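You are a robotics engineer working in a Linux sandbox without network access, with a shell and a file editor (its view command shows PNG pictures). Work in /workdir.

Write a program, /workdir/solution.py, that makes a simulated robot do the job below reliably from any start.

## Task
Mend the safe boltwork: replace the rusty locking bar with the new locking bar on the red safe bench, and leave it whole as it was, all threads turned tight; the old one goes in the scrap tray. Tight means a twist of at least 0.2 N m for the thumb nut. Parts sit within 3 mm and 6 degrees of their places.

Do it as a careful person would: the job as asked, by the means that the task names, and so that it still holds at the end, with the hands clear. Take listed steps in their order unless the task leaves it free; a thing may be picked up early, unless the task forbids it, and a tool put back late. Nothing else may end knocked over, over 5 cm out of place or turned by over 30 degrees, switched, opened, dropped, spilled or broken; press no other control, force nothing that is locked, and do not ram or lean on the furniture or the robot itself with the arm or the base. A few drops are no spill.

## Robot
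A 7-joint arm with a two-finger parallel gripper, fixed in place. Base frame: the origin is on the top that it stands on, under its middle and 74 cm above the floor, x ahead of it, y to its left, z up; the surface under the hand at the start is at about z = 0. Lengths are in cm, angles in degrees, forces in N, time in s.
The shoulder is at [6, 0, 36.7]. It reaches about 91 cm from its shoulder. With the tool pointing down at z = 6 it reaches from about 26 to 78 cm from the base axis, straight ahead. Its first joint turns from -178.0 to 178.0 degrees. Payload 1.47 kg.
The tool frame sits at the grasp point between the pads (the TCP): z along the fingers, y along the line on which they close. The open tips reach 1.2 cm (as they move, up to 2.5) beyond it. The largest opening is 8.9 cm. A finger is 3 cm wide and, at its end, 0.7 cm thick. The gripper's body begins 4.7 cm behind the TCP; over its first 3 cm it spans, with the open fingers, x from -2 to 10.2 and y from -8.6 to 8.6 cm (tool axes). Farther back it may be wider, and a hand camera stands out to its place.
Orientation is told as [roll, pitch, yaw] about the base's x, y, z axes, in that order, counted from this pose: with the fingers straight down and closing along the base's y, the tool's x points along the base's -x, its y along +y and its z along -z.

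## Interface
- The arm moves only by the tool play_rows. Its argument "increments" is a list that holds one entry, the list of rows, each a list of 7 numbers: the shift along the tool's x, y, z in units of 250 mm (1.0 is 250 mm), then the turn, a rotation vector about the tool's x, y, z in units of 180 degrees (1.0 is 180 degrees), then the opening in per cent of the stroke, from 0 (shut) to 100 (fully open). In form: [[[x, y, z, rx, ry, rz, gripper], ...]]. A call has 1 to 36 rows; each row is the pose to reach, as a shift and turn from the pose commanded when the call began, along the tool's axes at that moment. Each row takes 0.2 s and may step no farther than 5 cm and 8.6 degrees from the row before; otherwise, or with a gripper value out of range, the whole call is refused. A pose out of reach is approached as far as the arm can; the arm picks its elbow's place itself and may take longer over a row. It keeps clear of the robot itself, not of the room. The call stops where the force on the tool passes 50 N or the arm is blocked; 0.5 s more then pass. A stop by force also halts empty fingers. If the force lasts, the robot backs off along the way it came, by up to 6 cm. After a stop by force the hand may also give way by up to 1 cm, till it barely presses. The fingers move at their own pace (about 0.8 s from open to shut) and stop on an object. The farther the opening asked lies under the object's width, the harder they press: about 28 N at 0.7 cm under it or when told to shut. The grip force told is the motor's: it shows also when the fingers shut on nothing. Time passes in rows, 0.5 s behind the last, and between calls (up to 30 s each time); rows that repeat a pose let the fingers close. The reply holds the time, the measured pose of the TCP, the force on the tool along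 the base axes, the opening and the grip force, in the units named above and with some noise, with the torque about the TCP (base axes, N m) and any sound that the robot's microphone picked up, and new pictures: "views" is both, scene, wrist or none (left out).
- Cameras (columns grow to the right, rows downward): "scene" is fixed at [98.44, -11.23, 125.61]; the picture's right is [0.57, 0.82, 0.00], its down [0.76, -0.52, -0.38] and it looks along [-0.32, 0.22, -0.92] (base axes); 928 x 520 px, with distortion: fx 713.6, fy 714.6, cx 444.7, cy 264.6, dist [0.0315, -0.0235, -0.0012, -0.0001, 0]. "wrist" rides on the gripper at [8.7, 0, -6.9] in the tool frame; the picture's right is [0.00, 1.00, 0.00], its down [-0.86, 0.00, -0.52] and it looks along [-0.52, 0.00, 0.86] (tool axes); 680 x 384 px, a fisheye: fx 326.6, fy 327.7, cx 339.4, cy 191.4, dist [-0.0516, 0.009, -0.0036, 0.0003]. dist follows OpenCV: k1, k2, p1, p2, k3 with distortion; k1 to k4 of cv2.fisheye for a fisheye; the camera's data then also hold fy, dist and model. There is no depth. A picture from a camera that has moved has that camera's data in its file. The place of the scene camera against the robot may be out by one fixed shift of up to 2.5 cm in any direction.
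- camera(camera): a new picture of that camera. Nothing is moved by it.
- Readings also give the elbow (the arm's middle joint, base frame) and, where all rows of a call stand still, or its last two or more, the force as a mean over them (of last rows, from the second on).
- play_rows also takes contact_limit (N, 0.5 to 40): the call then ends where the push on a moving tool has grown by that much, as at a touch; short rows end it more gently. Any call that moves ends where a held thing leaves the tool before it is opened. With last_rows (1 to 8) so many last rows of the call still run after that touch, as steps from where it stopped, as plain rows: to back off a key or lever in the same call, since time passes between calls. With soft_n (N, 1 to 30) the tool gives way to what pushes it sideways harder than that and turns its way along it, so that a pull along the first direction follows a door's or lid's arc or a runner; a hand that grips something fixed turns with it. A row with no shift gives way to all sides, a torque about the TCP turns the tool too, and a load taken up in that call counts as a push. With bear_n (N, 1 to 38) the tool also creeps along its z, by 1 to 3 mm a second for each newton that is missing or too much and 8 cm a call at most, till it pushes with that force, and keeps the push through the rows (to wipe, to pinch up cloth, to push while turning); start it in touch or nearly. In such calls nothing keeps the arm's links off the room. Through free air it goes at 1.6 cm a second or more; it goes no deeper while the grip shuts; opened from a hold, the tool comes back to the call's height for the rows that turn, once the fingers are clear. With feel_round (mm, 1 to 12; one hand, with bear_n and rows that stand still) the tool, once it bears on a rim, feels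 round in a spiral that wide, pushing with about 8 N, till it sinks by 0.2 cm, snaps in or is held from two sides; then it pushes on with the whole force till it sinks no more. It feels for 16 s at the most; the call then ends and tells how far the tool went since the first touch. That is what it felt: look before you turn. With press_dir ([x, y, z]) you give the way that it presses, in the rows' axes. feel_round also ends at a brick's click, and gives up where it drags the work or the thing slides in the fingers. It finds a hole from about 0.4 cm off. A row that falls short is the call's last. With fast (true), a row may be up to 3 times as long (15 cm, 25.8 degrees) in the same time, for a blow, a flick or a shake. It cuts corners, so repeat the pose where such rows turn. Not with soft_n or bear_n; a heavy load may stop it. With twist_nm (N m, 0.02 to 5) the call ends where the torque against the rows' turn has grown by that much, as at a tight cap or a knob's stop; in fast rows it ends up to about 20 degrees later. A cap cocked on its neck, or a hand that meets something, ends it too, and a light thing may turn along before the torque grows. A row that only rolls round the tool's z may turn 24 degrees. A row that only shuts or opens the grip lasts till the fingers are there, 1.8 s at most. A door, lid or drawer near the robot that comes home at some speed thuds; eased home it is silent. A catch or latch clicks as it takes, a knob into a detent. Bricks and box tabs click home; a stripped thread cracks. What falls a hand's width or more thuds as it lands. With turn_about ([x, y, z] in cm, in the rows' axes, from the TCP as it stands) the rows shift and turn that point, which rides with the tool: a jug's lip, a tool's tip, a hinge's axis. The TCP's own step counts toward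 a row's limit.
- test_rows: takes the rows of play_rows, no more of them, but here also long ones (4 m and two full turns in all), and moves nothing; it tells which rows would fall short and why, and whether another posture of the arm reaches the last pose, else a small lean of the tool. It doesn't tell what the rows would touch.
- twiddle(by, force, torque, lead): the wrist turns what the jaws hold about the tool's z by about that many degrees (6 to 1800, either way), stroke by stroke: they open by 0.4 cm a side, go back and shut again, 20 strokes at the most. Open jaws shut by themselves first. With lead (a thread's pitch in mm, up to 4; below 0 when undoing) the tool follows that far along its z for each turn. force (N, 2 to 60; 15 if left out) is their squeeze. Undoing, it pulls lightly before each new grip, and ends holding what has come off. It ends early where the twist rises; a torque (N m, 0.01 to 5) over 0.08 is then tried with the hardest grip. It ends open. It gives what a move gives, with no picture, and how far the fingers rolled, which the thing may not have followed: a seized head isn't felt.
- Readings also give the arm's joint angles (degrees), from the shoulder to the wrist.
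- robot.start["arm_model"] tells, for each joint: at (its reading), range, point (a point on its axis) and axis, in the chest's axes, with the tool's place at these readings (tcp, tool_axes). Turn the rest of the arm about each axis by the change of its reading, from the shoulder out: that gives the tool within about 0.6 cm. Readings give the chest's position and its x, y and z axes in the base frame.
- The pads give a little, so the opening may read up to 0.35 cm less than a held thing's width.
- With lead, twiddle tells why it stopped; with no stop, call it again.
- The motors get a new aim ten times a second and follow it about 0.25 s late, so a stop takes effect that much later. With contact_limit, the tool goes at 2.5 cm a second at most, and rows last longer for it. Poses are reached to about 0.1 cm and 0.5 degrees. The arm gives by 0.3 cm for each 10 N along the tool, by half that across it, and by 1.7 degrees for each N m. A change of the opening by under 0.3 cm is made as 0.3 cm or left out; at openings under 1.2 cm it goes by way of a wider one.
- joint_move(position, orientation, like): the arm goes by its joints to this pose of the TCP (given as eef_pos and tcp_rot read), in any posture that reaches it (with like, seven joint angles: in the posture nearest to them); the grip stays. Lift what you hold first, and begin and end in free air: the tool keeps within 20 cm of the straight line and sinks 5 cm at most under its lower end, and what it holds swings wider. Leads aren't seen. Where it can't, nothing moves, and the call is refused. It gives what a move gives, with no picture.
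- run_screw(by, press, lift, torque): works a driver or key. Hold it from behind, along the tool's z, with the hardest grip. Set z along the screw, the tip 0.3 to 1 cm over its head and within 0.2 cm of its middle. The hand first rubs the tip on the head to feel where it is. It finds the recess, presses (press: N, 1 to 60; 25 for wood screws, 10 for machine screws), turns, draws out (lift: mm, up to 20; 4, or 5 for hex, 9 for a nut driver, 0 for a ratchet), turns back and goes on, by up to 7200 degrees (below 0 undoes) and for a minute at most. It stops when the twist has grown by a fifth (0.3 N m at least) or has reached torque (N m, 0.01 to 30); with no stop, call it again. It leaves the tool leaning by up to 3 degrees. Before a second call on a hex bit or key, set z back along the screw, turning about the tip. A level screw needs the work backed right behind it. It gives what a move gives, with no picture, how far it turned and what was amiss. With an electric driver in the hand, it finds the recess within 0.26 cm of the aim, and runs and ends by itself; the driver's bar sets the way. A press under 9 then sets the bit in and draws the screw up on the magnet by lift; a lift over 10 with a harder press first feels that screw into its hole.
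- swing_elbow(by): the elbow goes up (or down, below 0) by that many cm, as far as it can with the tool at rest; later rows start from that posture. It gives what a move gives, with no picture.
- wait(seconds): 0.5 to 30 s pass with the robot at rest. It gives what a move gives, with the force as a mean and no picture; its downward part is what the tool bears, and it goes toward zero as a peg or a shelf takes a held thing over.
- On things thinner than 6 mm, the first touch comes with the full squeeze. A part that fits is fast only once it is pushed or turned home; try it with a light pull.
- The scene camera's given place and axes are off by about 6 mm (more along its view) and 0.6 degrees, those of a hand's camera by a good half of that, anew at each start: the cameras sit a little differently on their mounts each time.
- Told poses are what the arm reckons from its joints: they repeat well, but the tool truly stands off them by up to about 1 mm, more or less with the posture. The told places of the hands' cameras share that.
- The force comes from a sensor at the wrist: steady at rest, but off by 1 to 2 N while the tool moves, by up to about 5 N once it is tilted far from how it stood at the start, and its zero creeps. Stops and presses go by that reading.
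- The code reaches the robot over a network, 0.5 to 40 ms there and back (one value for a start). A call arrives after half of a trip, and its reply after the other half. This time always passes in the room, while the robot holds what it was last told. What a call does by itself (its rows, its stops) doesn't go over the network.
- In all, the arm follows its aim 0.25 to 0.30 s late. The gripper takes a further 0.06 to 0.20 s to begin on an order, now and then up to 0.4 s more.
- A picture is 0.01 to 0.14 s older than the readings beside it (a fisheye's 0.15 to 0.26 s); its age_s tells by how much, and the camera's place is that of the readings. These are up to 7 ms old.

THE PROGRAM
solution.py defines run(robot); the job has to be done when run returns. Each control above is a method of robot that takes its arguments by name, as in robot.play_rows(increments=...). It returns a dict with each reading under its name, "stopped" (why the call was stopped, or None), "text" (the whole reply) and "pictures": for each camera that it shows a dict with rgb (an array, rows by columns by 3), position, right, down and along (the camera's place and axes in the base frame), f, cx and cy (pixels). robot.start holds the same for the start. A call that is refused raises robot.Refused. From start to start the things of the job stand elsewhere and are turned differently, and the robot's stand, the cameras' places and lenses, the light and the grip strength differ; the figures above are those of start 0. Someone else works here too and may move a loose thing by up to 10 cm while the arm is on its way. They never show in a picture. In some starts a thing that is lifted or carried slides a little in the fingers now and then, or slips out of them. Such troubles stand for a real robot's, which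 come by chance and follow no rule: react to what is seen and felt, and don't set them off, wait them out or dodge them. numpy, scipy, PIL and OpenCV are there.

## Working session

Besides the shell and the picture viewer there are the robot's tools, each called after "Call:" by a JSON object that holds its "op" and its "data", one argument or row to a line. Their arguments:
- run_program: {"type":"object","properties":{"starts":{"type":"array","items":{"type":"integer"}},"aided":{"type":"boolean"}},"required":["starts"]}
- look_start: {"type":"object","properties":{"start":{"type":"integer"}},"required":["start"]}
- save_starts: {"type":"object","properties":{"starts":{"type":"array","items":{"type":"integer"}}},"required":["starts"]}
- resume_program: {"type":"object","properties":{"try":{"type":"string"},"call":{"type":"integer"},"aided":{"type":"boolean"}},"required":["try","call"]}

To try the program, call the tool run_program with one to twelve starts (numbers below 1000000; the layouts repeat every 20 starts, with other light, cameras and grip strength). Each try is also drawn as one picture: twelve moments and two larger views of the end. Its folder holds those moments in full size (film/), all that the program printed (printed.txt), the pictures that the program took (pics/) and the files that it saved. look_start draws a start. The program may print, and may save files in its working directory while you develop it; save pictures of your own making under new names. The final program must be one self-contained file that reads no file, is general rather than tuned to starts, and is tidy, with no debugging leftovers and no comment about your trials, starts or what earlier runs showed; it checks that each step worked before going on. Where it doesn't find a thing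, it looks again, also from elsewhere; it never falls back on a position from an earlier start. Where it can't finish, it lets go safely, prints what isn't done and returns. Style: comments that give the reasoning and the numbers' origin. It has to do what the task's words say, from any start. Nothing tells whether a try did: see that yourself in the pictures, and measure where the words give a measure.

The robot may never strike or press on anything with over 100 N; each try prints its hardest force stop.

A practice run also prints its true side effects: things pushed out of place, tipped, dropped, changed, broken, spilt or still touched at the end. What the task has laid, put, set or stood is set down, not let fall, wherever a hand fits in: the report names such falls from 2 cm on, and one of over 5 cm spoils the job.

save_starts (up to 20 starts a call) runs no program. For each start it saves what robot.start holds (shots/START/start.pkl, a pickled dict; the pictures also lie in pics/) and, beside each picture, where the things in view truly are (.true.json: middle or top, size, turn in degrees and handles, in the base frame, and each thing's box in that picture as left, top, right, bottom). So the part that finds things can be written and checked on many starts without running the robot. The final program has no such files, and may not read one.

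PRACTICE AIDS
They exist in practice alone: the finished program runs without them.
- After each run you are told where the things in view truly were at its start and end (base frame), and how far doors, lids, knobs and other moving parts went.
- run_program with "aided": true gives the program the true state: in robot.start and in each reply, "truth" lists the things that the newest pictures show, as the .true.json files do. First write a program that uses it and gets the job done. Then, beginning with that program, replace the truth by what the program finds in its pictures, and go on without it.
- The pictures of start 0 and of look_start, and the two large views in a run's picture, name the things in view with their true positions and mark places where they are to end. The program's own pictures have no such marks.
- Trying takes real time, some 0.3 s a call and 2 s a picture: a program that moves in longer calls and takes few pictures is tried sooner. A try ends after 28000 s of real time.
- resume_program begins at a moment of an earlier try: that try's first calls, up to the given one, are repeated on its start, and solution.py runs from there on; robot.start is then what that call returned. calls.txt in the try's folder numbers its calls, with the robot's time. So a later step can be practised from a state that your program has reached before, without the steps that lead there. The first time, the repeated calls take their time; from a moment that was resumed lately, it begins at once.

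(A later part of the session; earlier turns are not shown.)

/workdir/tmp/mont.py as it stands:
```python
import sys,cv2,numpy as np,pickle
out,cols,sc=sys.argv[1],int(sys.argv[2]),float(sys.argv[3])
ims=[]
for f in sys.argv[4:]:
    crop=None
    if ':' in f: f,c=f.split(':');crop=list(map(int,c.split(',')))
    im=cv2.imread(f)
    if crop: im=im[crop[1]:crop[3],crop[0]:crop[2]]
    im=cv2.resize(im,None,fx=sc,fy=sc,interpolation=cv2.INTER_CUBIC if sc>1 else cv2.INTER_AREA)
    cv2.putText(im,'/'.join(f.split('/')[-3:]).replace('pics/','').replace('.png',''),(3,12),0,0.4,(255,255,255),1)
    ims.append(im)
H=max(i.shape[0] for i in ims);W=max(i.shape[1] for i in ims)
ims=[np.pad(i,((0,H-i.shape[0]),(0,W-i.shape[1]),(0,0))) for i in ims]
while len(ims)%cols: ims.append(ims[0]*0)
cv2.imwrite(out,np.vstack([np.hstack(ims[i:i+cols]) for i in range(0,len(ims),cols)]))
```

View /workdir/tmp/m.png

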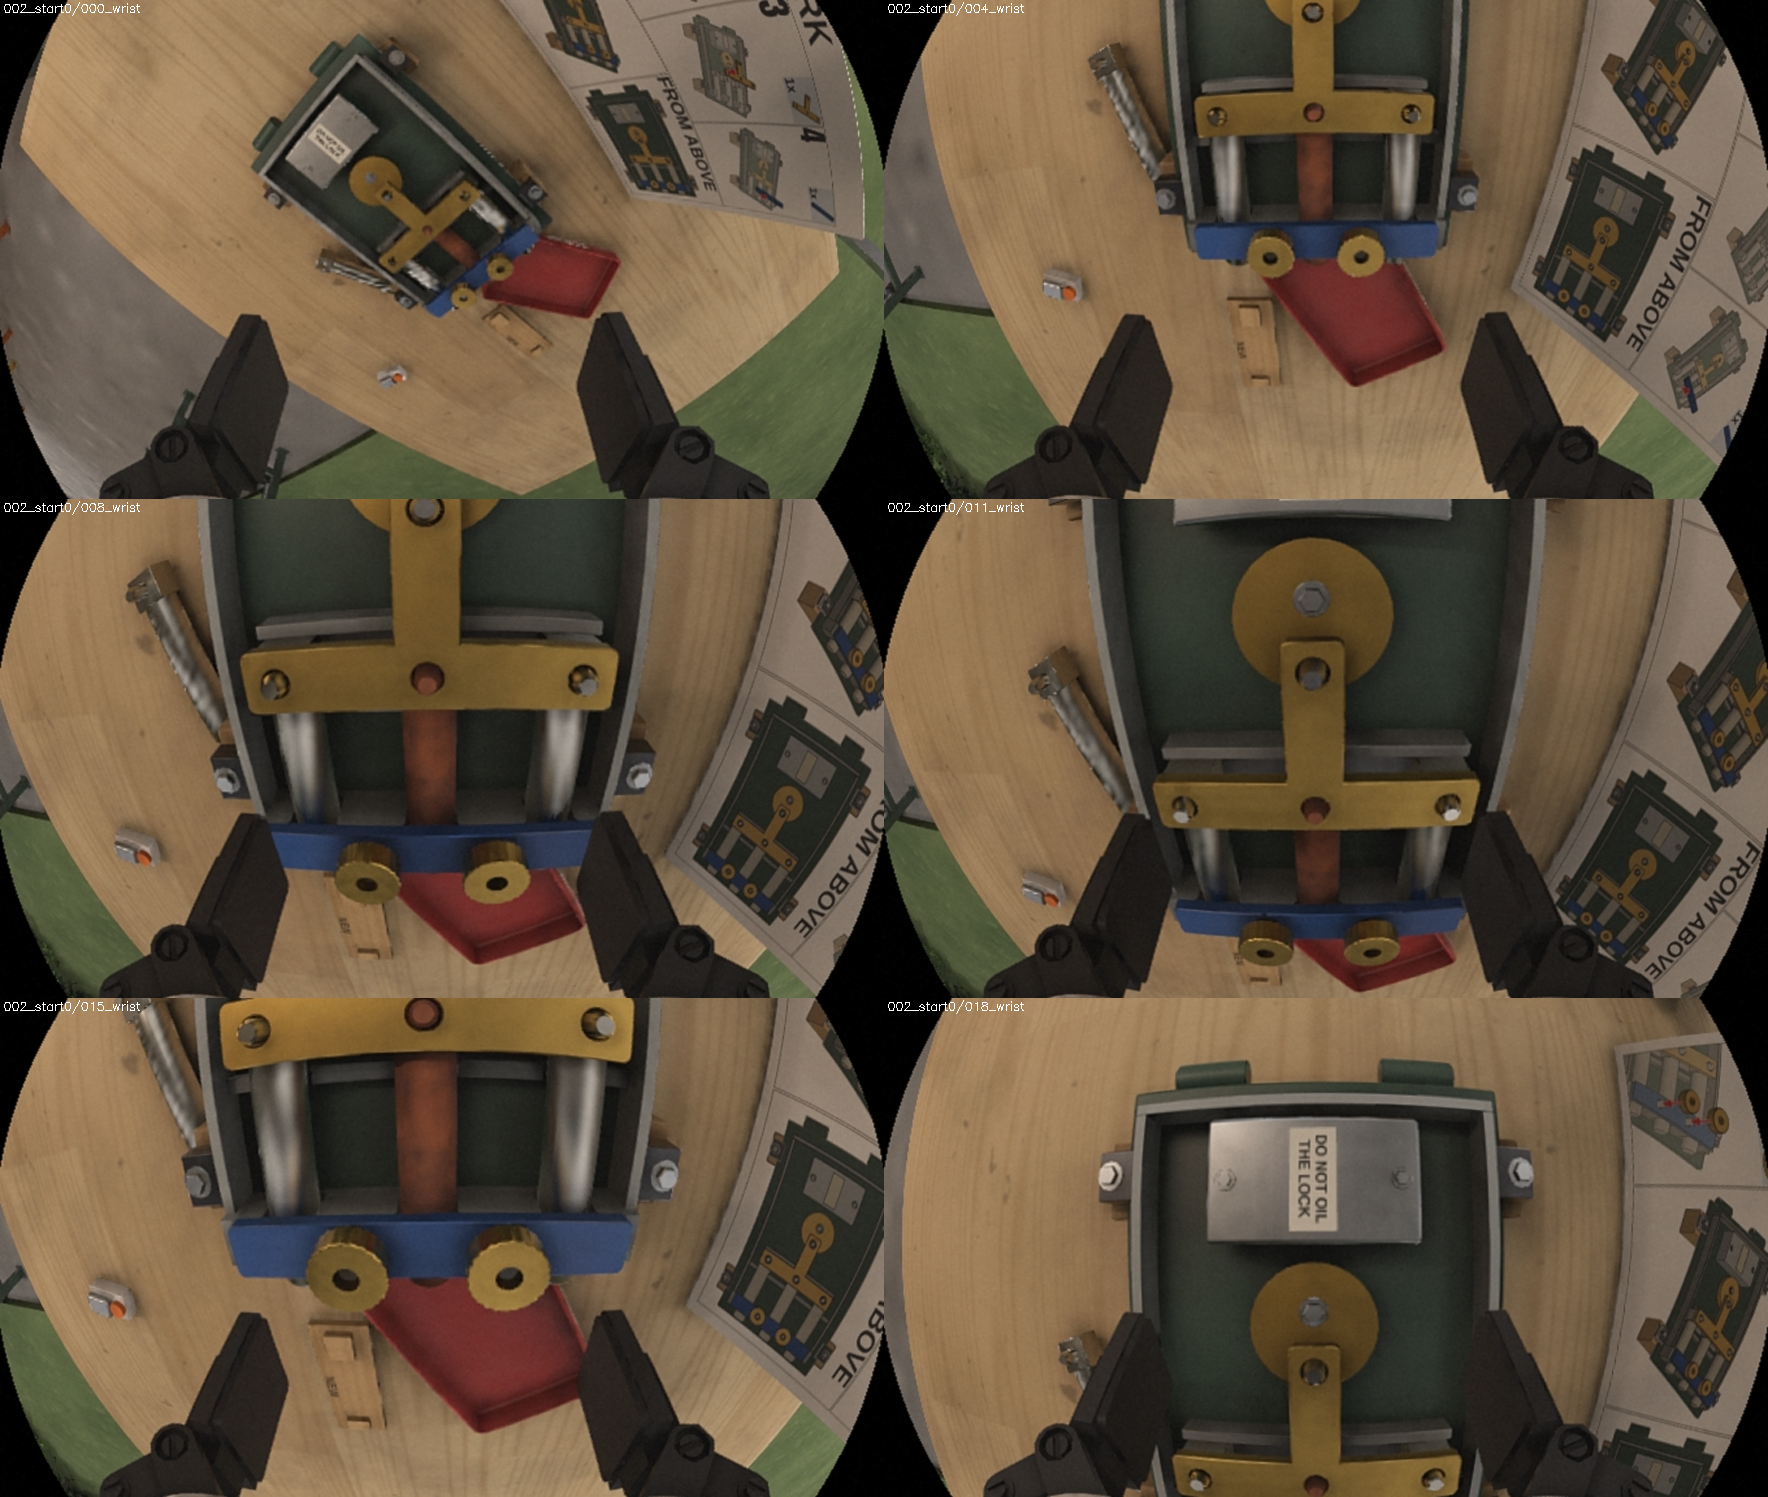

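```bash
cd /workdir; cat > tmp/geo.py <<'E'
import numpy as np,cv2,pickle,json
def rz(a):
    a=np.radians(a);return np.array([[np.cos(a),-np.sin(a),0],[np.sin(a),np.cos(a),0],[0,0,1]])
def loadpic(f):
    d=json.load(open(f.replace('.png','.json')));d['rgb']=cv2.imread(f)[...,::-1].copy()
    for k in('position','right','down','along','dist'): d[k]=np.array(d[k],float)
    return d
def project(c,P):
    P=np.asarray(P,float);d=P-c['position']
    x,y,z=d@c['right'],d@c['down'],d@c['along'];k=c['dist']
    if c['model']=='fisheye':
        r=np.hypot(x,y)+1e-9;t=np.arctan2(r,z);t2=t*t
        s=t*(1+t2*(k[0]+t2*(k[1]+t2*(k[2]+t2*k[3]))))/r;u,v=x*s,y*s
    else:
        x,y=x/z,y/z;r2=x*x+y*y;s=1+r2*(k[0]+r2*(k[1]+r2*k[4]))
        u=x*s+2*k[2]*x*y+k[3]*(r2+2*x*x);v=y*s+k[2]*(r2+2*y*y)+2*k[3]*x*y
    return np.stack([c['cx']+c['f']*u,c['cy']+c['fy']*v],-1)
def ortho(c,o,yaw,z,xr,yr,s=40,grid=True):
    # columns = local y, rows = local x
    xs=np.arange(xr[0],xr[1],1/s);ys=np.arange(yr[0],yr[1],1/s)
    X,Y=np.meshgrid(xs,ys,indexing='ij')
    P=np.stack([X,Y,0*X+z],-1)@rz(yaw).T+[o[0],o[1],0]
    uv=project(c,P).astype(np.float32)
    im=cv2.remap(c['rgb'],uv[...,0],uv[...,1],cv2.INTER_CUBIC)[...,::-1].copy()
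    if grid:
        for x in range(int(np.ceil(xr[0])),int(xr[1])+1):
            r=int(round((x-xr[0])*s));cv2.putText(im,str(x),(0,r),0,.4,(255,255,255))
            for y in range(int(np.ceil(yr[0])),int(yr[1])+1):
                cc=int(round((y-yr[0])*s));cv2.circle(im,(cc,r),1,(0,255,0),-1)
        for y in range(int(np.ceil(yr[0])),int(yr[1])+1): cv2.putText(im,str(y),(int((y-yr[0])*s),10),0,.4,(255,255,255))
    return im
E
python3 -c "
import sys;sys.path.insert(0,'tmp')
from geo import *
d='runs/002_start0/pics/'
o=(61.1,18.7)
a=ortho(loadpic(d+'011_wrist.png'),o,45,7.9,(-18,-4),(-9,9),50)
b=ortho(loadpic(d+'015_wrist.png'),o,45,8.0,(-10,4),(-9,9),50)
cv2.imwrite('tmp/m.png',np.hstack([a,b]))
print(pickle.load(open('runs/002_start0/v3.pkl','rb'))['r']['truth'][:2])
"; python3 tmp/mont.py tmp/m2.png 2 1.3 runs/002_start0/pics/{025,032,035,043}_wrist.png
```

```text
[{'name': 'locking bar', 'centre': [62.4, 12.9, 6.9], 'size': [10.8, 2.0, 3.3], 'yaw': 45.0, 'tilt': 0, 'foot_top_z': [5.2, 8.5]}, {'name': 'locking bar', 'centre': [65.5, 4.4, 1.7], 'size': [10.8, 2.0, 3.3], 'yaw': 65.0, 'tilt': 0, 'foot_top_z': [0.0, 3.3]}]
```

View /workdir/tmp/m.png

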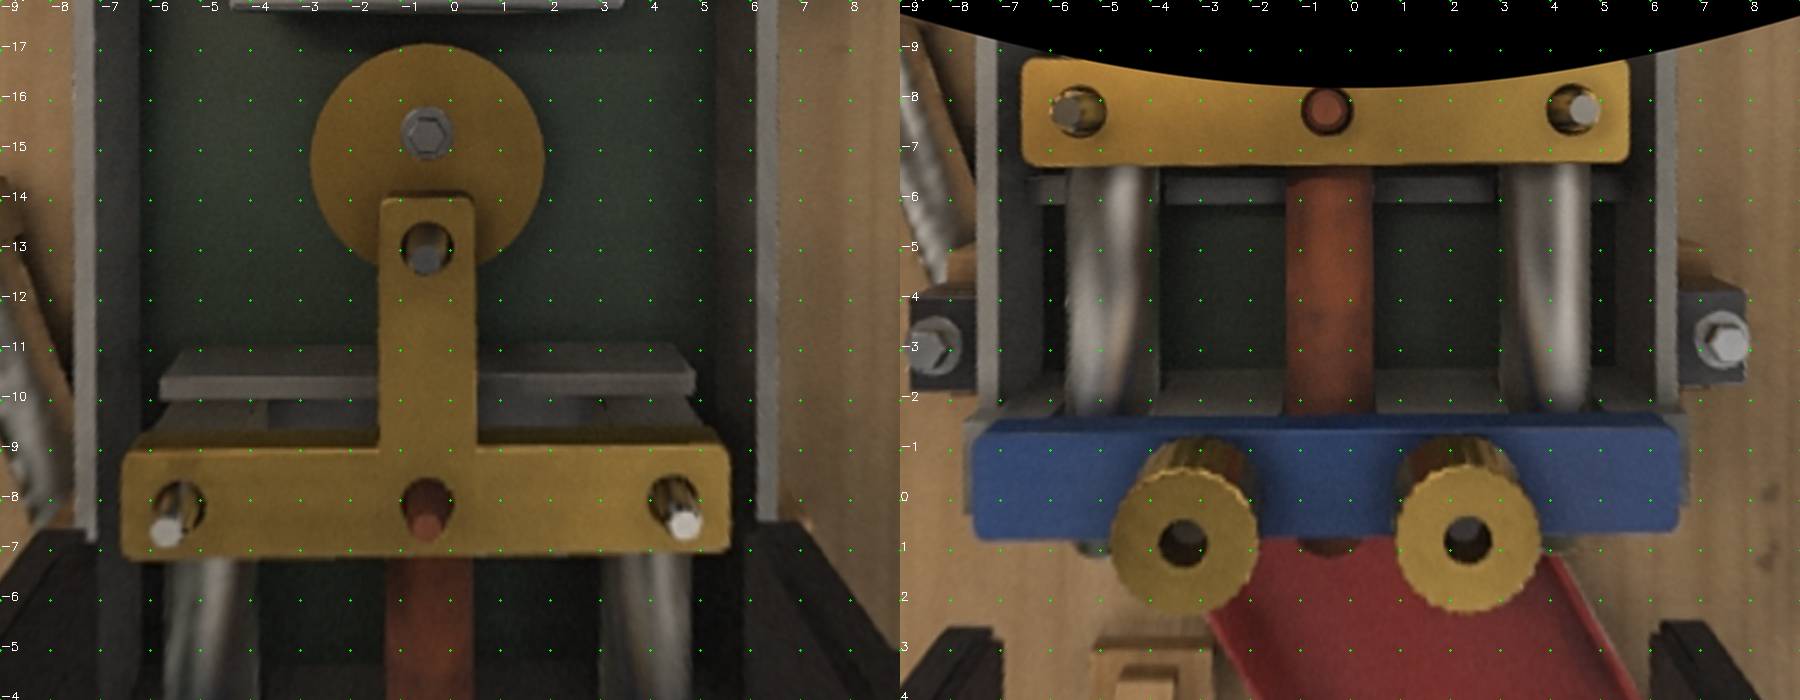

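View /workdir/tmp/m2.png

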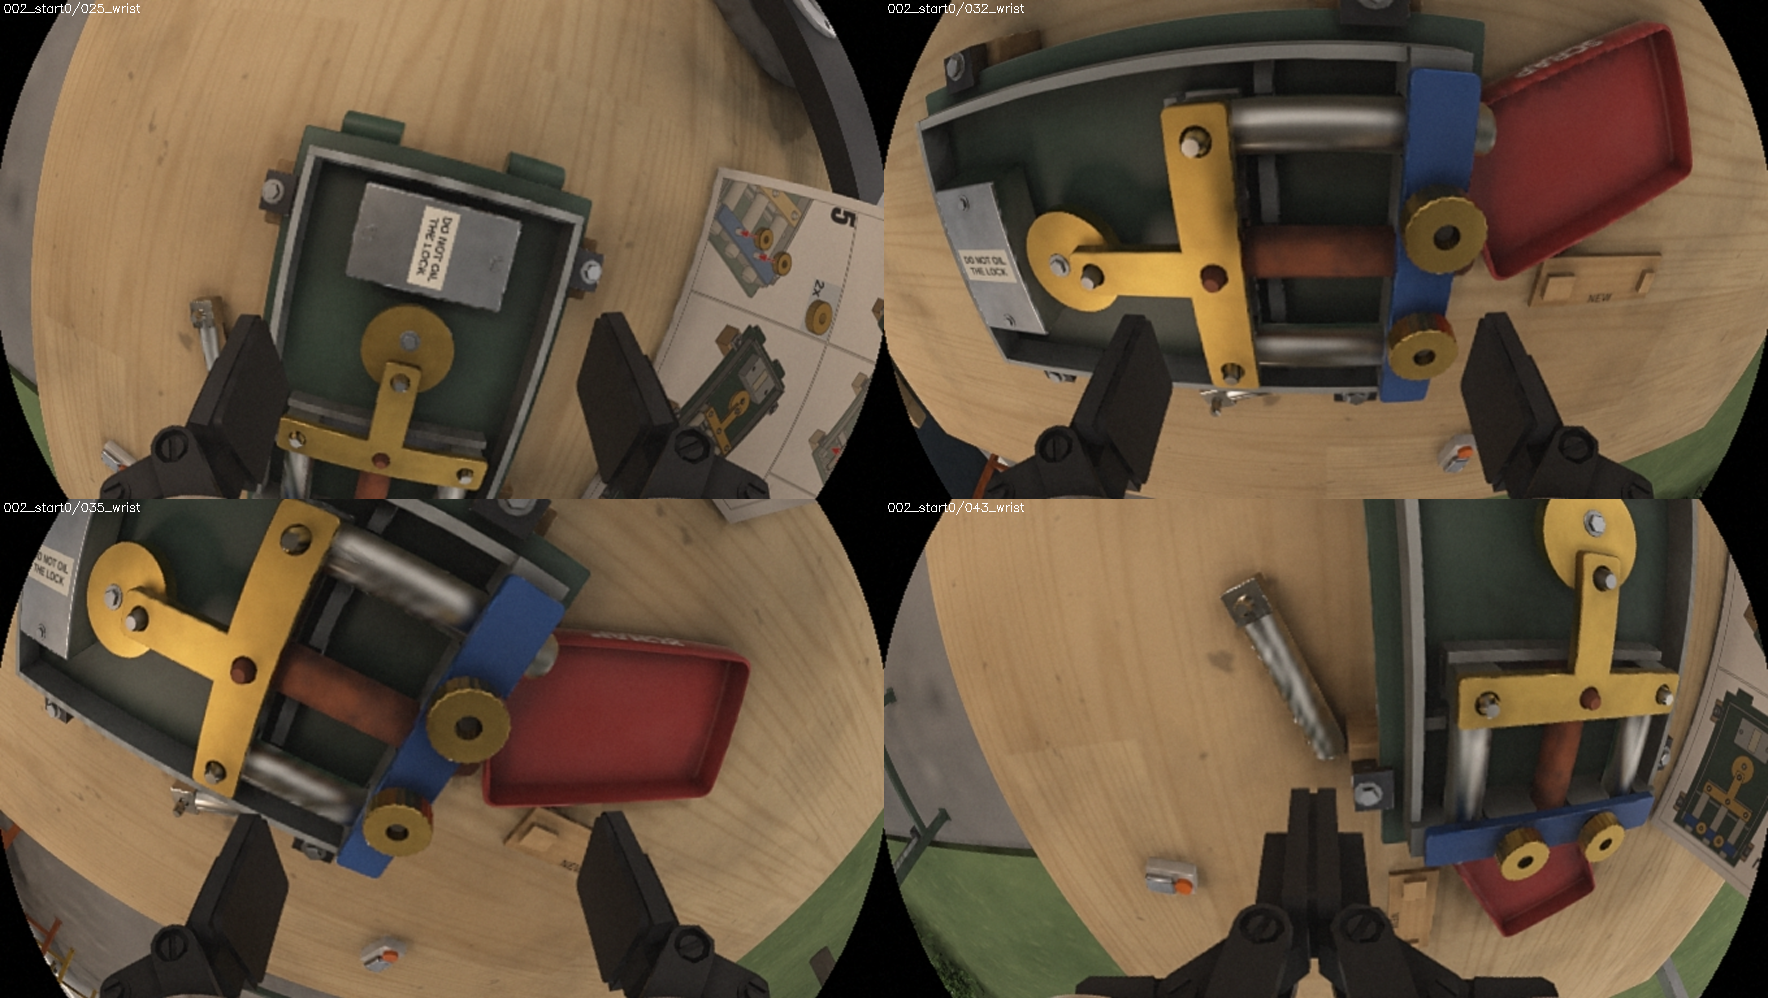

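```bash
cd /workdir; cat > tmp/base1.py <<'E'
import numpy as np, cv2, pickle
from scipy.spatial.transform import Rotation as Rot
R0=np.diag([-1.,1,-1])
def rz(a): return Rot.from_euler('z',a,degrees=True).as_matrix()
def ry(a): return Rot.from_euler('y',a,degrees=True).as_matrix()
def rx(a): return Rot.from_euler('x',a,degrees=True).as_matrix()
def wrap(a): return (a+180)%360-180
def tip(w): return 1.2+np.sqrt(5.5**2-(w/2-0.89)**2)-4.204
class Arm:
    def __init__(s,robot):
        s.r=robot; s.last=robot.start; s.grip=min(100,s.last['width']/8.9*100); s.n=0; s.sync()
        if s.last['grip_force']>5: s.grip=max(0,(s.last['width']-.8)/8.9*100)
    def sync(s): s.cp,s.cR=s.p,s.R
    @property
    def p(s): return np.array(s.last['eef_pos'],float)
    @property
    def R(s): return Rot.from_euler('xyz',s.last['tcp_rot'],degrees=True).as_matrix()@R0
    def call(s,name,**k):
        s.last=getattr(s.r,name)(**k); return s.last
    def extra(s):
        return [l for l in s.last['text'].split('\n') if l.split(':')[0] not in ('time_s','eef_pos','tcp_rot','ft_force','ft_torque','width','grip_force','joint angles','elbow','chest position','chest axes')]
    def show(s,tag=''):
        l=s.last; print(tag,'t',l['time_s'],l['eef_pos'],'err',np.round(s.p-s.cp,2),np.round(Rot.from_matrix(s.R@s.cR.T).as_rotvec(degrees=True),1),'F',l['ft_force'],'T',l['ft_torque'],'w',l['width'],l['grip_force'],'J',np.round(l['joint angles']).astype(int),l['stopped'] or '',s.extra() or '')
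    def move(s,p=None,R=None,w=None,step=4.0,turn=8.,hold=0,**k):
        p=s.cp if p is None else np.array(p,float); R=s.cR if R is None else R
        if w is not None: s.grip=float(np.clip(w/8.9*100,0,100))
        while True:
            d=s.cR.T@(p-s.cp); rv=Rot.from_matrix(s.cR.T@R).as_rotvec(degrees=True)
            n=int(max(1,np.ceil(np.linalg.norm(d)/step),np.ceil(np.linalg.norm(rv)/turn)))
            rows=[[*(d*i/n/25),*(rv*i/n/180),s.grip] for i in range(1,n+1)]
            rows+=[rows[-1]]*hold; rows=rows[:36]
            s.call('play_rows',increments=[[[float(v) for v in r] for r in rows]],**k)
            s.cp=s.cp+s.cR@np.array(rows[-1][:3])*25; s.cR=s.cR@Rot.from_rotvec(np.array(rows[-1][3:6])*np.pi).as_matrix()
            if s.last['stopped'] or 'out of reach' in s.last['text']: s.sync(); return s.last
            if n<=36: return s.last
    def jmove(s,p,R):
        e=Rot.from_matrix(R@R0).as_euler('xyz',degrees=True);b=np.degrees(np.arctan2(p[1],p[0]-6))
        s.call('joint_move',position=[float(v) for v in p],orientation=[float(v) for v in e],like=[float(b),10,0,100,0,80,float(wrap(b-e[2]+180))]); s.cp,s.cR=np.array(p,float),R
    def pic(s,name='',cam='wrist'):
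        r=s.r.camera(camera=cam); s.n+=1
        pickle.dump(dict(r=dict(r),last={k:v for k,v in s.last.items() if k!='pictures'}),open(f'{s.n:03d}_{name}.pkl','wb'))
        return r
E
cat tmp/base1.py > solution.py; cat >> solution.py <<'E'
def run(robot):
    a=Arm(robot)
    T=robot.start['truth']
    st=[t for t in T if t['name']=='guide strap'][0]
    o=np.array(st['centre']);o[2]=0;C=rz(st['yaw'])
    W=lambda *p:o+C@np.array(p,float)
    O=lambda y,t=0:C@rz(y)@ry(t)@R0
    a.move([*a.p[:2],42]);a.show('up')
    a.jmove(W(-8,0,40),O(180));a.show('jm');a.pic('over');a.pic('sc','scene')
    for p,yaw,tilt in [((-8,0,24),180,0),((-8,0,14),180,0),((-5,3,14),90,0),((-8,0,14),180,0),((-5,-3,14),-90,0),((-2,0,16),180,25)]:
        a.move(W(*p),O(yaw,tilt));a.show('v');a.call('wait',seconds=0.5);a.show('  w');a.call('wait',seconds=1);a.show('  w');a.pic('cal')
    for i,y in enumerate((-2.5,2.5)):
        a.move(W(0,y,14),O(90),w=4);a.show('above');a.pic('nutabove')
        a.move(W(0,y,10.8),contact_limit=5);a.show('down');a.pic('nutat')
        for k in range(3):
            a.call('twiddle',by=-1800,lead=-1.25,force=25);a.show('tw');a.sync()
            print({k:v for k,v in a.last.items() if k not in('text','truth')})
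            if a.last['grip_force']>3: break
        a.pic('nutoff')
        a.move(a.p+[0,0,3],w=1.8);a.show('lift');a.pic('nutheld')
        a.move(W(-16-6*i,-16,15),O(180));a.show('carry');a.pic('nutheld')
        a.move(W(-16-6*i,-16,5));a.move(W(-16-6*i,-16,2),step=.3,contact_limit=3);a.show('set')
        a.move(w=4);a.show('open');a.move(W(-16-6*i,-16,8));a.pic('nuttable');a.move(W(-16-6*i,-16,15))
    a.move(W(0,2,14),O(90),w=8.9);a.pic('strap')
    a.move(W(0,0,14),O(90),w=4)
    a.move(W(0,0,9.9),contact_limit=5);a.show('down');a.pic('strapat')
    a.move(w=1.4);a.show('grip');a.pic('strapgrip')
    a.move(W(0,0,14),step=.5,contact_limit=10);a.show('lift');a.pic('strapheld')
    a.move(W(-20,-23,14),O(180));a.pic('strapheld');a.move(W(-20,-23,5));a.move(W(-20,-23,2),step=.3,contact_limit=3);a.show('set')
    a.move(w=4);a.move(W(-20,-23,8));a.pic('straptable');a.move(W(-20,-23,15))
    a.move(W(-10.6,0,14),O(180),w=4);a.pic('carrier')
    a.move(W(-10.6,0,9.8),contact_limit=5);a.show('down');a.pic('carrierat')
    a.move(w=1.2);a.show('grip');a.pic('carriergrip')
    a.move(W(-10.6,0,14),step=.5,contact_limit=10);a.show('lift');a.pic('carrierheld')
    a.move(W(-6,-26,14),O(180));a.pic('carrierheld');a.move(W(-6,-26,5));a.move(W(-6,-26,2),step=.3,contact_limit=3);a.show('set')
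    a.move(w=4);a.move(W(-6,-26,8));a.pic('carriertable');a.move(W(-6,-26,15))
    a.move(W(-3.5,3,12),O(90),w=8.9);a.pic('bars')
    a.move(W(-3.5,0,14),O(180),w=3.4);a.pic('bar')
    a.move(W(-3.5,0,7.9),contact_limit=5);a.show('down');a.pic('barat')
    a.move(w=1.2);a.show('grip');a.pic('bargrip')
    a.move(W(-3.5,0,14),step=.5,contact_limit=10);a.show('lift');a.pic('barheld')
    a.move(W(10.4,3.6,14),O(209));a.show();a.pic('barheld');a.move(W(10.4,3.6,7));a.move(W(10.4,3.6,2),step=.3,contact_limit=3);a.show('set')
    a.move(w=4);a.move(W(10.4,3.6,15));a.pic('tray')
    for p,yaw,tilt in [((-8,0,12),180,0),((-4,0,12),180,0),((-4,3,11),90,0),((-4,-1,12),90,-25),((-8,0,14),180,-20),((-4,-3,11),-90,0),((-6,0,12),-40,-15)]:
        a.move(W(*p),O(yaw,tilt),w=8.9,hold=2);a.show('v');a.pic('empty')
E
```

```text
(no output)
```

Call:
{"op": "run_program", "data": {
  "starts": [0],
  "aided": true
}}

```text
start 0: the program ran to its end; ended at 499 s after 128 calls; force stops 0; side effects: none; picture: runs/003_start0/film.png
truly, at the start (base frame, cm): locking bar middle [62.4, 12.9, 6.9], turned 45.0 degrees; locking bar middle [65.5, 4.4, 1.7], turned 65.0 degrees; locking bar middle [55.3, 20.0, 6.9], turned 45.0 degrees; bolt carrier middle [53.9, 11.5, 7.6], turned 45.0 degrees; guide strap middle [61.1, 18.7, 7.6], turned 45.0 degrees; thumb nut middle [62.9, 16.9, 8.8], turned 45.0 degrees; thumb nut middle [59.3, 20.5, 8.8], turned 45.0 degrees; rusty locking bar middle [58.8, 16.4, 6.9], turned 45.0 degrees; scrap tray top [65.9, 28.6, 0.4], turned -106.0 degrees; leaflet middle [32.9, 32.2, 13.3], turned 38.0 degrees; scrap tray middle [65.9, 28.6, 1.2], turned -106.0 degrees
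truly, at the end (base frame, cm): locking bar middle [62.4, 12.9, 6.9], turned 45.0 degrees; locking bar middle [65.5, 4.4, 1.7], turned 65.0 degrees; locking bar middle [55.3, 20.0, 6.9], turned 45.0 degrees; bolt carrier middle [75.5, -3.7, 0.4], turned 45.0 degrees; guide strap middle [63.3, -11.6, 0.4], turned 135.0 degrees; thumb nut middle [61.1, -3.8, 0.8], turned -43.0 degrees; thumb nut middle [56.9, -8.2, 0.8], turned -47.0 degrees; rusty locking bar middle [66.0, 28.9, 2.1], turned 74.0 degrees; scrap tray top [65.9, 28.6, 0.4], turned -106.0 degrees; scrap tray middle [65.9, 28.6, 1.2], turned -106.0 degrees; leaflet middle [32.9, 32.2, 13.3], turned 38.0 degrees; motor block middle [84.8, 7.1, 1.1], turned 31.0 degrees
r [ 0.06 -0.02  0.01] [ 0.2 -0.2 -0. ] F [-0.5, 0.2, -3.1] T [-0.01, -0.07, 0.01] w 1.95 27.6 J [ 13  52  19  73 -17  57 -40]  ["joints allow a turn about the tool's z of: [240.0, -150.0]"]
set t 479.0 [65.98, 28.61, 3.13] err [0. 0. 0.] [0. 0. 0.] F [-0.7, 0.0, -2.1] T [0.02, -0.09, 0.01] w 2.0 27.7 J [ 15  64  16  70 -19  49 -39] stopped in row 15: the force on the tool changed by as much as was asked; the commanded pose now lies on the row's line, as far along as the tool got ["joints allow a turn about the tool's z of: [240.0, -150.0]", "stopped in row 15: the force on the tool changed by as much as was asked; the commanded pose now lies on the row's line, as far along as the tool got"]
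v t 483.4 [55.43, 13.02, 12.03] err [-0.01 -0.02  0.03] [-0.1 -0.1  0.1] F [-0.4, 0.1, -0.1] T [-0.01, -0.07, 0.0] w 8.88 0.1 J [  2  27  13 119 -11  35 -23]  ['mean force: [-0.67, -0.15, 0.06]', "joints allow a turn about the tool's z of: [240.0, -180.0]"]
v t 484.8 [58.26, 15.84, 11.99] err [-0.01 -0.03 -0.01] [-0.1 -0.1  0.1] F [-0.4, 0.2, -0.2] T [-0.04, -0.06, 0.01] w 8.88 0.0 J [  4  32  13 110 -11  39 -20]  ['mean force: [-0.19, 0.3, -0.1]', "joints allow a turn about the tool's z of: [240.0, -180.0]"]
v t 488.1 [56.16, 17.96, 11.04] err [ 0.01 -0.03  0.04] [0.  0.1 0. ] F [-0.4, 0.1, -0.2] T [-0.01, -0.07, 0.0] w 8.88 0.0 J [ 24  31  -4 114   4  36  62]  ['mean force: [-0.35, 0.16, -0.16]', "joints allow a turn about the tool's z of: [150.0, -280.0]"]
v t 489.9 [58.96, 15.15, 12.07] err [-0.02 -0.01  0.07] [-0.1  0.2  0.1] F [-0.3, 0.1, -0.2] T [0.01, -0.03, -0.01] w 8.88 0.1 J [ 5 42  4 91 19 63 43]  ['mean force: [-0.56, 0.19, 0.07]', "joints allow a turn about the tool's z of: [150.0, -260.0]"]
v t 493.3 [55.4, 13.04, 13.99] err [-0.04 -0.   -0.01] [-0.2  0.1  0.1] F [-0.3, 0.1, -0.3] T [-0.02, -0.04, 0.01] w 8.88 0.0 J [  9  36  11  98 -17  66 -16]  ['mean force: [-0.32, 0.15, -0.34]', "joints allow a turn about the tool's z of: [240.0, -180.0]"]
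v t 496.7 [60.43, 13.76, 11.02] err [0.04 0.01 0.02] [-0.1 -0.  -0. ] F [-0.4, 0.1, 0.0] T [-0.01, -0.07, 0.0] w 8.88 0.0 J [ -12   40   29  105  -28   42 -103]  ['mean force: [-0.39, 0.13, -0.04]', "joints allow a turn about the tool's z of: [330.0, -90.0]"]
v t 499.1 [56.83, 14.5, 12.01] err [-0.03  0.04  0.01] [-0.2 -0.3  0. ] F [-0.5, 0.0, -0.2] T [0.0, -0.08, 0.0] w 8.88 0.1 J [ -17   30   31  125  -51   20 -130]  ['mean force: [-0.63, 0.18, -0.01]', "joints allow a turn about the tool's z of: [360.0, -50.0]"]
```

```bash
cd /workdir; sed -e "s/\"joints allow a turn about the tool's z of: \[[-0-9., ]*\]\"//; s/'mean force: [^']*'//; s/the commanded pose now lies.*//" runs/003_start0/printed.txt | grep -v "^{" | sed -n '1,8p;21,60p' | cut -c1-520; grep "^{" runs/003_start0/printed.txt | sed -n 2p
```

```text
up t 1.0 [44.42, 14.06, 41.97] err [-0.04  0.   -0.03] [-0.1 -0.   0.1] F [-0.1, 0.0, 0.1] T [-0.01, -0.01, 0.0] w 8.88 0.0 J [  95  -33  -58  114  -27   85 -136]  []
jm t 3.8 [55.52, 13.01, 40.01] err [ 0.08 -0.03  0.01] [-0.1  0.1  0. ] F [-0.3, 0.2, 0.1] T [-0.02, -0.03, 0.0] w 8.88 0.1 J [ 12   6   3  97   0  76 -30]  
v t 5.2 [55.47, 13.04, 24.06] err [ 0.03 -0.    0.06] [0.  0.  0.2] F [-0.1, -0.1, 0.4] T [0.01, -0.02, 0.01] w 8.88 0.1 J [ 12  14   3 115  -1  52 -30]  []
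  w t 6.2 [55.44, 13.03, 24.06] err [-0.   -0.01  0.06] [0.  0.  0.2] F [-0.1, 0.0, 0.1] T [0.01, 0.0, 0.0] w 8.88 0.1 J [ 12  13   3 115  -1  52 -30]  []
  w t 7.7 [55.44, 13.03, 24.05] err [-0.   -0.01  0.05] [0.  0.  0.2] F [-0.1, 0.0, -0.1] T [0.0, -0.01, 0.0] w 8.88 0.0 J [ 12  13   3 115  -1  52 -30]  []
v t 8.9 [55.49, 13.07, 14.05] err [0.05 0.03 0.05] [0.  0.  0.2] F [-0.7, -0.3, 0.0] T [0.05, -0.12, 0.01] w 8.88 0.0 J [ 12  24   3 119  -2  37 -29]  []
  w t 9.9 [55.41, 13.04, 14.0] err [-0.03 -0.    0.  ] [0.  0.  0.2] F [0.0, -0.1, 0.1] T [0.0, -0.02, 0.01] w 8.88 0.2 J [ 12  24   3 119  -2  37 -29]  []
  w t 11.4 [55.41, 13.05, 14.01] err [-0.03  0.01  0.01] [0.  0.  0.2] F [-0.1, -0.2, 0.0] T [0.02, -0.02, 0.01] w 8.88 0.0 J [ 12  24   3 119  -2  37 -29]  []
above t 36.4 [62.88, 16.91, 13.97] err [ 0.01 -0.02 -0.03] [ 0.   0.1 -0.2] F [-0.2, -0.5, 0.2] T [0.04, -0.03, 0.01] w 4.0 0.1 J [ 36  40 -23  97  19  48  50]  []
down t 38.3 [62.91, 16.89, 10.78] err [ 0.04 -0.04 -0.02] [-0.  -0.  -0.1] F [0.0, 0.0, -0.1] T [-0.02, 0.0, -0.01] w 4.0 0.1 J [ 35  43 -21  97  21  44  49]  []
tw t 112.8 [62.89, 16.9, 11.08] err [ 0.02 -0.03  0.28] [   0.6   -0.7 -109.7] F [-0.1, 0.0, -0.2] T [0.0, -0.02, 0.0] w 3.88 0.1 J [ -14   47   36   96  -36   48 -167]  [, 'fingers rolled: -971.0', 'strokes: 7']
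tw t 174.9 [62.84, 16.86, 11.4] err [-0.05 -0.04  0.32] [0.5 0.2 0.2] F [-0.2, 0.2, 0.0] T [-0.03, -0.03, -0.01] w 3.88 0.2 J [ -16   48   39   96  -38   49 -166]  [, 'fingers rolled: -720.0', 'strokes: 5']
tw t 219.7 [62.89, 16.81, 12.01] err [ 0.05 -0.05  0.61] [0.1 0.3 0. ] F [-0.1, -0.2, -0.4] T [0.03, -0.01, 0.0] w 2.6 28.0 J [ -16   47   40   96  -38   50 -166] it has come off its thread and is still held ['fingers rolled: -540.0', 'strokes: 4', 'stopped: it has come off its thread and is still held']
lift t 220.4 [62.82, 16.87, 15.04] err [-0.07  0.06  0.03] [0. 0. 0.] F [0.7, -0.2, -0.5] T [0.01, 0.09, 0.0] w 2.6 28.1 J [ -18   44   42   96  -35   53 -168]  []
carry t 225.2 [61.12, -3.89, 15.09] err [0.02 0.04 0.09] [-0.  -0.   0.2] F [-0.4, 0.1, -0.3] T [-0.01, -0.05, 0.01] w 2.6 28.3 J [-14  30  11 108  -8  43 -44]  []
set t 229.0 [61.13, -3.94, 2.83] err [0. 0. 0.] [0. 0. 0.] F [-0.4, -0.1, 0.2] T [0.0, -0.02, -0.01] w 2.6 27.9 J [-12  45   8 106 -11  29 -42] stopped in row 11: the force on the tool changed by as much as was asked; 
open t 230.2 [61.06, -3.89, 2.82] err [-0.07  0.05 -0.01] [0. 0. 0.] F [-0.1, -0.1, 0.1] T [0.02, -0.01, -0.01] w 4.0 0.0 J [-12  45   8 106 -11  29 -42]  [, ]
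above t 235.4 [59.45, 20.54, 14.02] err [0.12 0.07 0.02] [ 0.   0.  -0.4] F [-0.3, 0.1, 0.0] T [-0.02, -0.06, 0.0] w 4.0 0.0 J [ 23  33  -2 103   2  43  65]  []
down t 237.2 [59.43, 20.53, 10.8] err [0.1  0.06 0.  ] [ 0.   0.  -0.2] F [0.0, 0.0, 0.2] T [-0.01, 0.0, 0.01] w 4.0 0.0 J [ 23  37  -2 103   2  40  65]  []
tw t 303.7 [59.33, 20.43, 11.1] err [-0.   -0.04  0.3 ] [   0.5   -0.5 -110.5] F [-0.2, 0.2, 0.0] T [-0.04, -0.03, 0.0] w 3.88 0.1 J [ -15   46   41  102  -40   47 -158]  [, 'fingers rolled: -970.0', 'strokes: 6']
tw t 377.6 [59.32, 20.4, 11.52] err [-0.01 -0.03  0.42] [ 0.6  0.2 -0.1] F [-0.5, 0.1, -0.2] T [-0.02, -0.09, 0.0] w 3.88 0.0 J [ -15   45   41  102  -39   47 -159]  [, 'fingers rolled: -900.0', 'strokes: 6']
tw t 408.6 [59.26, 20.36, 12.09] err [-0.06 -0.04  0.57] [ 0.3  0.  -0.1] F [-0.7, 0.1, -0.7] T [-0.01, -0.1, -0.01] w 2.6 27.6 J [ -15   44   42  103  -38   47 -160] it has come off its thread and is still held ['fingers rolled: -360.0', 'strokes: 3', 'stopped: it has come off its thread and is still held']
lift t 409.4 [59.29, 20.34, 15.0] err [ 0.03 -0.02 -0.09] [-0.   0.1  0. ] F [-0.5, 0.0, -1.1] T [0.01, -0.08, 0.0] w 2.6 27.9 J [ -17   41   44  103  -36   50 -161]  []
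carry t 414.0 [56.9, -8.14, 15.08] err [0.04 0.03 0.08] [-0.1 -0.2 -0. ] F [-0.5, 0.5, -0.7] T [-0.07, -0.09, 0.0] w 2.6 28.0 J [-21  24  13 118  -8  39 -48]  []
set t 417.7 [56.96, -8.21, 2.86] err [0. 0. 0.] [0. 0. 0.] F [-0.9, 0.2, 0.1] T [-0.07, -0.12, 0.0] w 2.6 28.0 J [-18  41   8 115 -13  25 -45] stopped in row 9: the force on the tool changed by as much as was asked; 
open t 418.9 [56.86, -8.15, 2.87] err [-0.1   0.06  0.01] [0. 0. 0.] F [-0.7, 0.0, 0.0] T [-0.02, -0.11, 0.0] w 4.0 0.1 J [-18  41   8 116 -13  25 -45]  [, ]
down t 427.6 [61.04, 18.72, 9.89] err [-0.06  0.02 -0.01] [-0.2  0.1 -0.1] F [-0.4, 0.1, -0.4] T [-0.01, -0.07, 0.0] w 4.05 0.1 J [ 19  40   0 101   0  40  64]  []
grip t 429.7 [61.03, 18.72, 9.91] err [-0.07  0.02  0.01] [-0.2  0.1 -0.1] F [-0.4, 0.2, -0.1] T [-0.01, -0.07, 0.0] w 2.2 27.7 J [ 19  40   0 101   0  40  64]  [, ]
lift t 432.1 [61.03, 18.72, 14.02] err [-0.07  0.02  0.02] [-0.2  0.1 -0.1] F [-0.4, 0.2, -2.0] T [-0.03, -0.06, 0.01] w 2.2 27.6 J [ 19  35   0 101   0  44  64]  []
set t 438.8 [63.21, -11.69, 2.6] err [0. 0. 0.] [0. 0. 0.] F [-0.7, 0.5, 0.0] T [-0.04, -0.16, 0.03] w 2.2 27.8 J [-20  50  10  98 -13  34 -48] stopped in row 10: the force on the tool changed by as much as was asked; 
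down t 446.1 [53.58, 11.23, 9.87] err [-0.02  0.03  0.07] [-0.1 -0.1 -0.3] F [-0.5, 0.3, 0.0] T [-0.05, -0.08, 0.01] w 3.95 0.1 J [ -3  28  15 124 -14  30 -21]  []
grip t 447.5 [53.58, 11.23, 9.86] err [-0.02  0.03  0.06] [-0.1 -0.1 -0.3] F [-0.2, 0.3, -0.2] T [0.01, -0.01, 0.0] w 2.0 22.7 J [ -3  28  15 124 -14  30 -21]  [, ]
lift t 449.9 [53.58, 11.25, 14.04] err [-0.02  0.05  0.04] [-0.1  0.  -0.3] F [-0.4, 0.4, -2.1] T [-0.08, -0.03, 0.0] w 2.0 22.5 J [ -4  22  18 124 -11  36 -23]  []
set t 455.6 [75.11, -3.95, 2.62] err [0. 0. 0.] [0. 0. 0.] F [-0.5, 0.4, -1.8] T [-0.08, -0.04, 0.0] w 2.0 22.7 J [ -9  72  10  55 -12  54 -43] stopped in row 10: the force on the tool changed by as much as was asked; 
down t 467.8 [58.69, 16.24, 7.94] err [0.06 0.01 0.04] [0. 0. 0.] F [-0.6, 0.4, -0.1] T [-0.06, -0.1, 0.0] w 3.4 0.0 J [  6  38  12 108 -13  35 -19]  []
grip t 469.6 [58.67, 16.23, 7.94] err [0.04 0.   0.04] [ 0.   0.  -0.1] F [-1.0, 0.0, -0.2] T [0.04, -0.16, 0.02] w 2.0 27.9 J [  6  38  12 108 -13  35 -19]  [, ]
lift t 472.8 [58.72, 16.16, 14.06] err [ 0.09 -0.07  0.06] [0. 0. 0.] F [-0.4, 0.3, -3.0] T [-0.04, -0.05, 0.0] w 1.95 28.2 J [  4  31  14 109 -11  42 -21]  []
 t 474.3 [65.97, 28.58, 14.01] err [ 0.06 -0.02  0.01] [ 0.2 -0.2 -0. ] F [-0.5, 0.2, -3.1] T [-0.01, -0.07, 0.01] w 1.95 27.6 J [ 13  52  19  73 -17  57 -40]  []
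set t 479.0 [65.98, 28.61, 3.13] err [0. 0. 0.] [0. 0. 0.] F [-0.7, 0.0, -2.1] T [0.02, -0.09, 0.01] w 2.0 27.7 J [ 15  64  16  70 -19  49 -39] stopped in row 15: the force on the tool changed by as much as was asked; 
v t 483.4 [55.43, 13.02, 12.03] err [-0.01 -0.02  0.03] [-0.1 -0.1  0.1] F [-0.4, 0.1, -0.1] T [-0.01, -0.07, 0.0] w 8.88 0.1 J [  2  27  13 119 -11  35 -23]  [, ]
v t 484.8 [58.26, 15.84, 11.99] err [-0.01 -0.03 -0.01] [-0.1 -0.1  0.1] F [-0.4, 0.2, -0.2] T [-0.04, -0.06, 0.01] w 8.88 0.0 J [  4  32  13 110 -11  39 -20]  [, ]
v t 488.1 [56.16, 17.96, 11.04] err [ 0.01 -0.03  0.04] [0.  0.1 0. ] F [-0.4, 0.1, -0.2] T [-0.01, -0.07, 0.0] w 8.88 0.0 J [ 24  31  -4 114   4  36  62]  [, ]
v t 489.9 [58.96, 15.15, 12.07] err [-0.02 -0.01  0.07] [-0.1  0.2  0.1] F [-0.3, 0.1, -0.2] T [0.01, -0.03, -0.01] w 8.88 0.1 J [ 5 42  4 91 19 63 43]  [, ]
v t 493.3 [55.4, 13.04, 13.99] err [-0.04 -0.   -0.01] [-0.2  0.1  0.1] F [-0.3, 0.1, -0.3] T [-0.02, -0.04, 0.01] w 8.88 0.0 J [  9  36  11  98 -17  66 -16]  [, ]
v t 496.7 [60.43, 13.76, 11.02] err [0.04 0.01 0.02] [-0.1 -0.  -0. ] F [-0.4, 0.1, 0.0] T [-0.01, -0.07, 0.0] w 8.88 0.0 J [ -12   40   29  105  -28   42 -103]  [, ]
v t 499.1 [56.83, 14.5, 12.01] err [-0.03  0.04  0.01] [-0.2 -0.3  0. ] F [-0.5, 0.0, -0.2] T [0.0, -0.08, 0.0] w 8.88 0.1 J [ -17   30   31  125  -51   20 -130]  [, ]
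{'stopped': None, 'time_s': 174.9, 'eef_pos': [62.84, 16.86, 11.4], 'tcp_rot': [0.0, -0.6, 25.5], 'ft_force': [-0.2, 0.2, 0.0], 'mean force': [-0.18, 0.15, -0.01], 'ft_torque': [-0.03, -0.03, -0.01], 'width': 3.88, 'grip_force': 0.2, 'joint angles': [-15.6, 47.6, 38.8, 96.3, -37.5, 49.2, -166.3], 'elbow': [30.41, -3.39, 53.4], 'chest position': [-0.0, -0.01, 36.7], 'chest axes': [[1.0, 0.0, 0.0], [0.0, 1.0, 0.0], [0.0, 0.0, 1.0]], 'fingers rolled': -720.0, 'strokes': 5, 'pictures': {}}
```

```bash
cd /workdir; cat > tmp/pk.py <<'E'
import sys,cv2,numpy as np,pickle,glob
out,cols,sc,d=sys.argv[1],int(sys.argv[2]),float(sys.argv[3]),sys.argv[4]
ims=[]
for n in sys.argv[5:]:
    crop=None
    if ':' in n: n,c=n.split(':');crop=list(map(int,c.split(',')))
    for f in sorted(glob.glob(f'{d}/{n}*.pkl')):
        r=pickle.load(open(f,'rb'))['r'];im=list(r['pictures'].values())[0]['rgb'][...,::-1].copy()
        if crop: im=im[crop[1]:crop[3],crop[0]:crop[2]]
        im=cv2.resize(im,None,fx=sc,fy=sc,interpolation=cv2.INTER_CUBIC if sc>1 else cv2.INTER_AREA)
        cv2.putText(im,f.split('/')[-1][:-4],(3,12),0,0.4,(255,255,255),1);ims.append(im)
H=max(i.shape[0] for i in ims);W=max(i.shape[1] for i in ims)
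ims=[np.pad(i,((0,H-i.shape[0]),(0,W-i.shape[1]),(0,0))) for i in ims]
while len(ims)%cols: ims.append(ims[0]*0)
cv2.imwrite(out,np.vstack([np.hstack(ims[i:i+cols]) for i in range(0,len(ims),cols)]))
E
ls runs/003_start0/*.pkl | xargs -n1 basename | tr '\n' ' '; python3 tmp/pk.py tmp/m.png 3 1.2 runs/003_start0 '0[45]?_empty:90,0,590,384' '*_bars:90,0,590,384' '*_tray:90,0,590,384'
```

```text
001_over.pkl 002_sc.pkl 003_cal.pkl 004_cal.pkl 005_cal.pkl 006_cal.pkl 007_cal.pkl 008_cal.pkl 009_nutabove.pkl 010_nutat.pkl 011_nutoff.pkl 012_nutheld.pkl 013_nutheld.pkl 014_nuttable.pkl 015_nutabove.pkl 016_nutat.pkl 017_nutoff.pkl 018_nutheld.pkl 019_nutheld.pkl 020_nuttable.pkl 021_strap.pkl 022_strapat.pkl 023_strapgrip.pkl 024_strapheld.pkl 025_strapheld.pkl 026_straptable.pkl 027_carrier.pkl 028_carrierat.pkl 029_carriergrip.pkl 030_carrierheld.pkl 031_carrierheld.pkl 032_carriertable.pkl 033_bars.pkl 034_bar.pkl 035_barat.pkl 036_bargrip.pkl 037_barheld.pkl 038_barheld.pkl 039_tray.pkl 040_empty.pkl 041_empty.pkl 042_empty.pkl 043_empty.pkl 044_empty.pkl 045_empty.pkl 046_empty.pkl 
```

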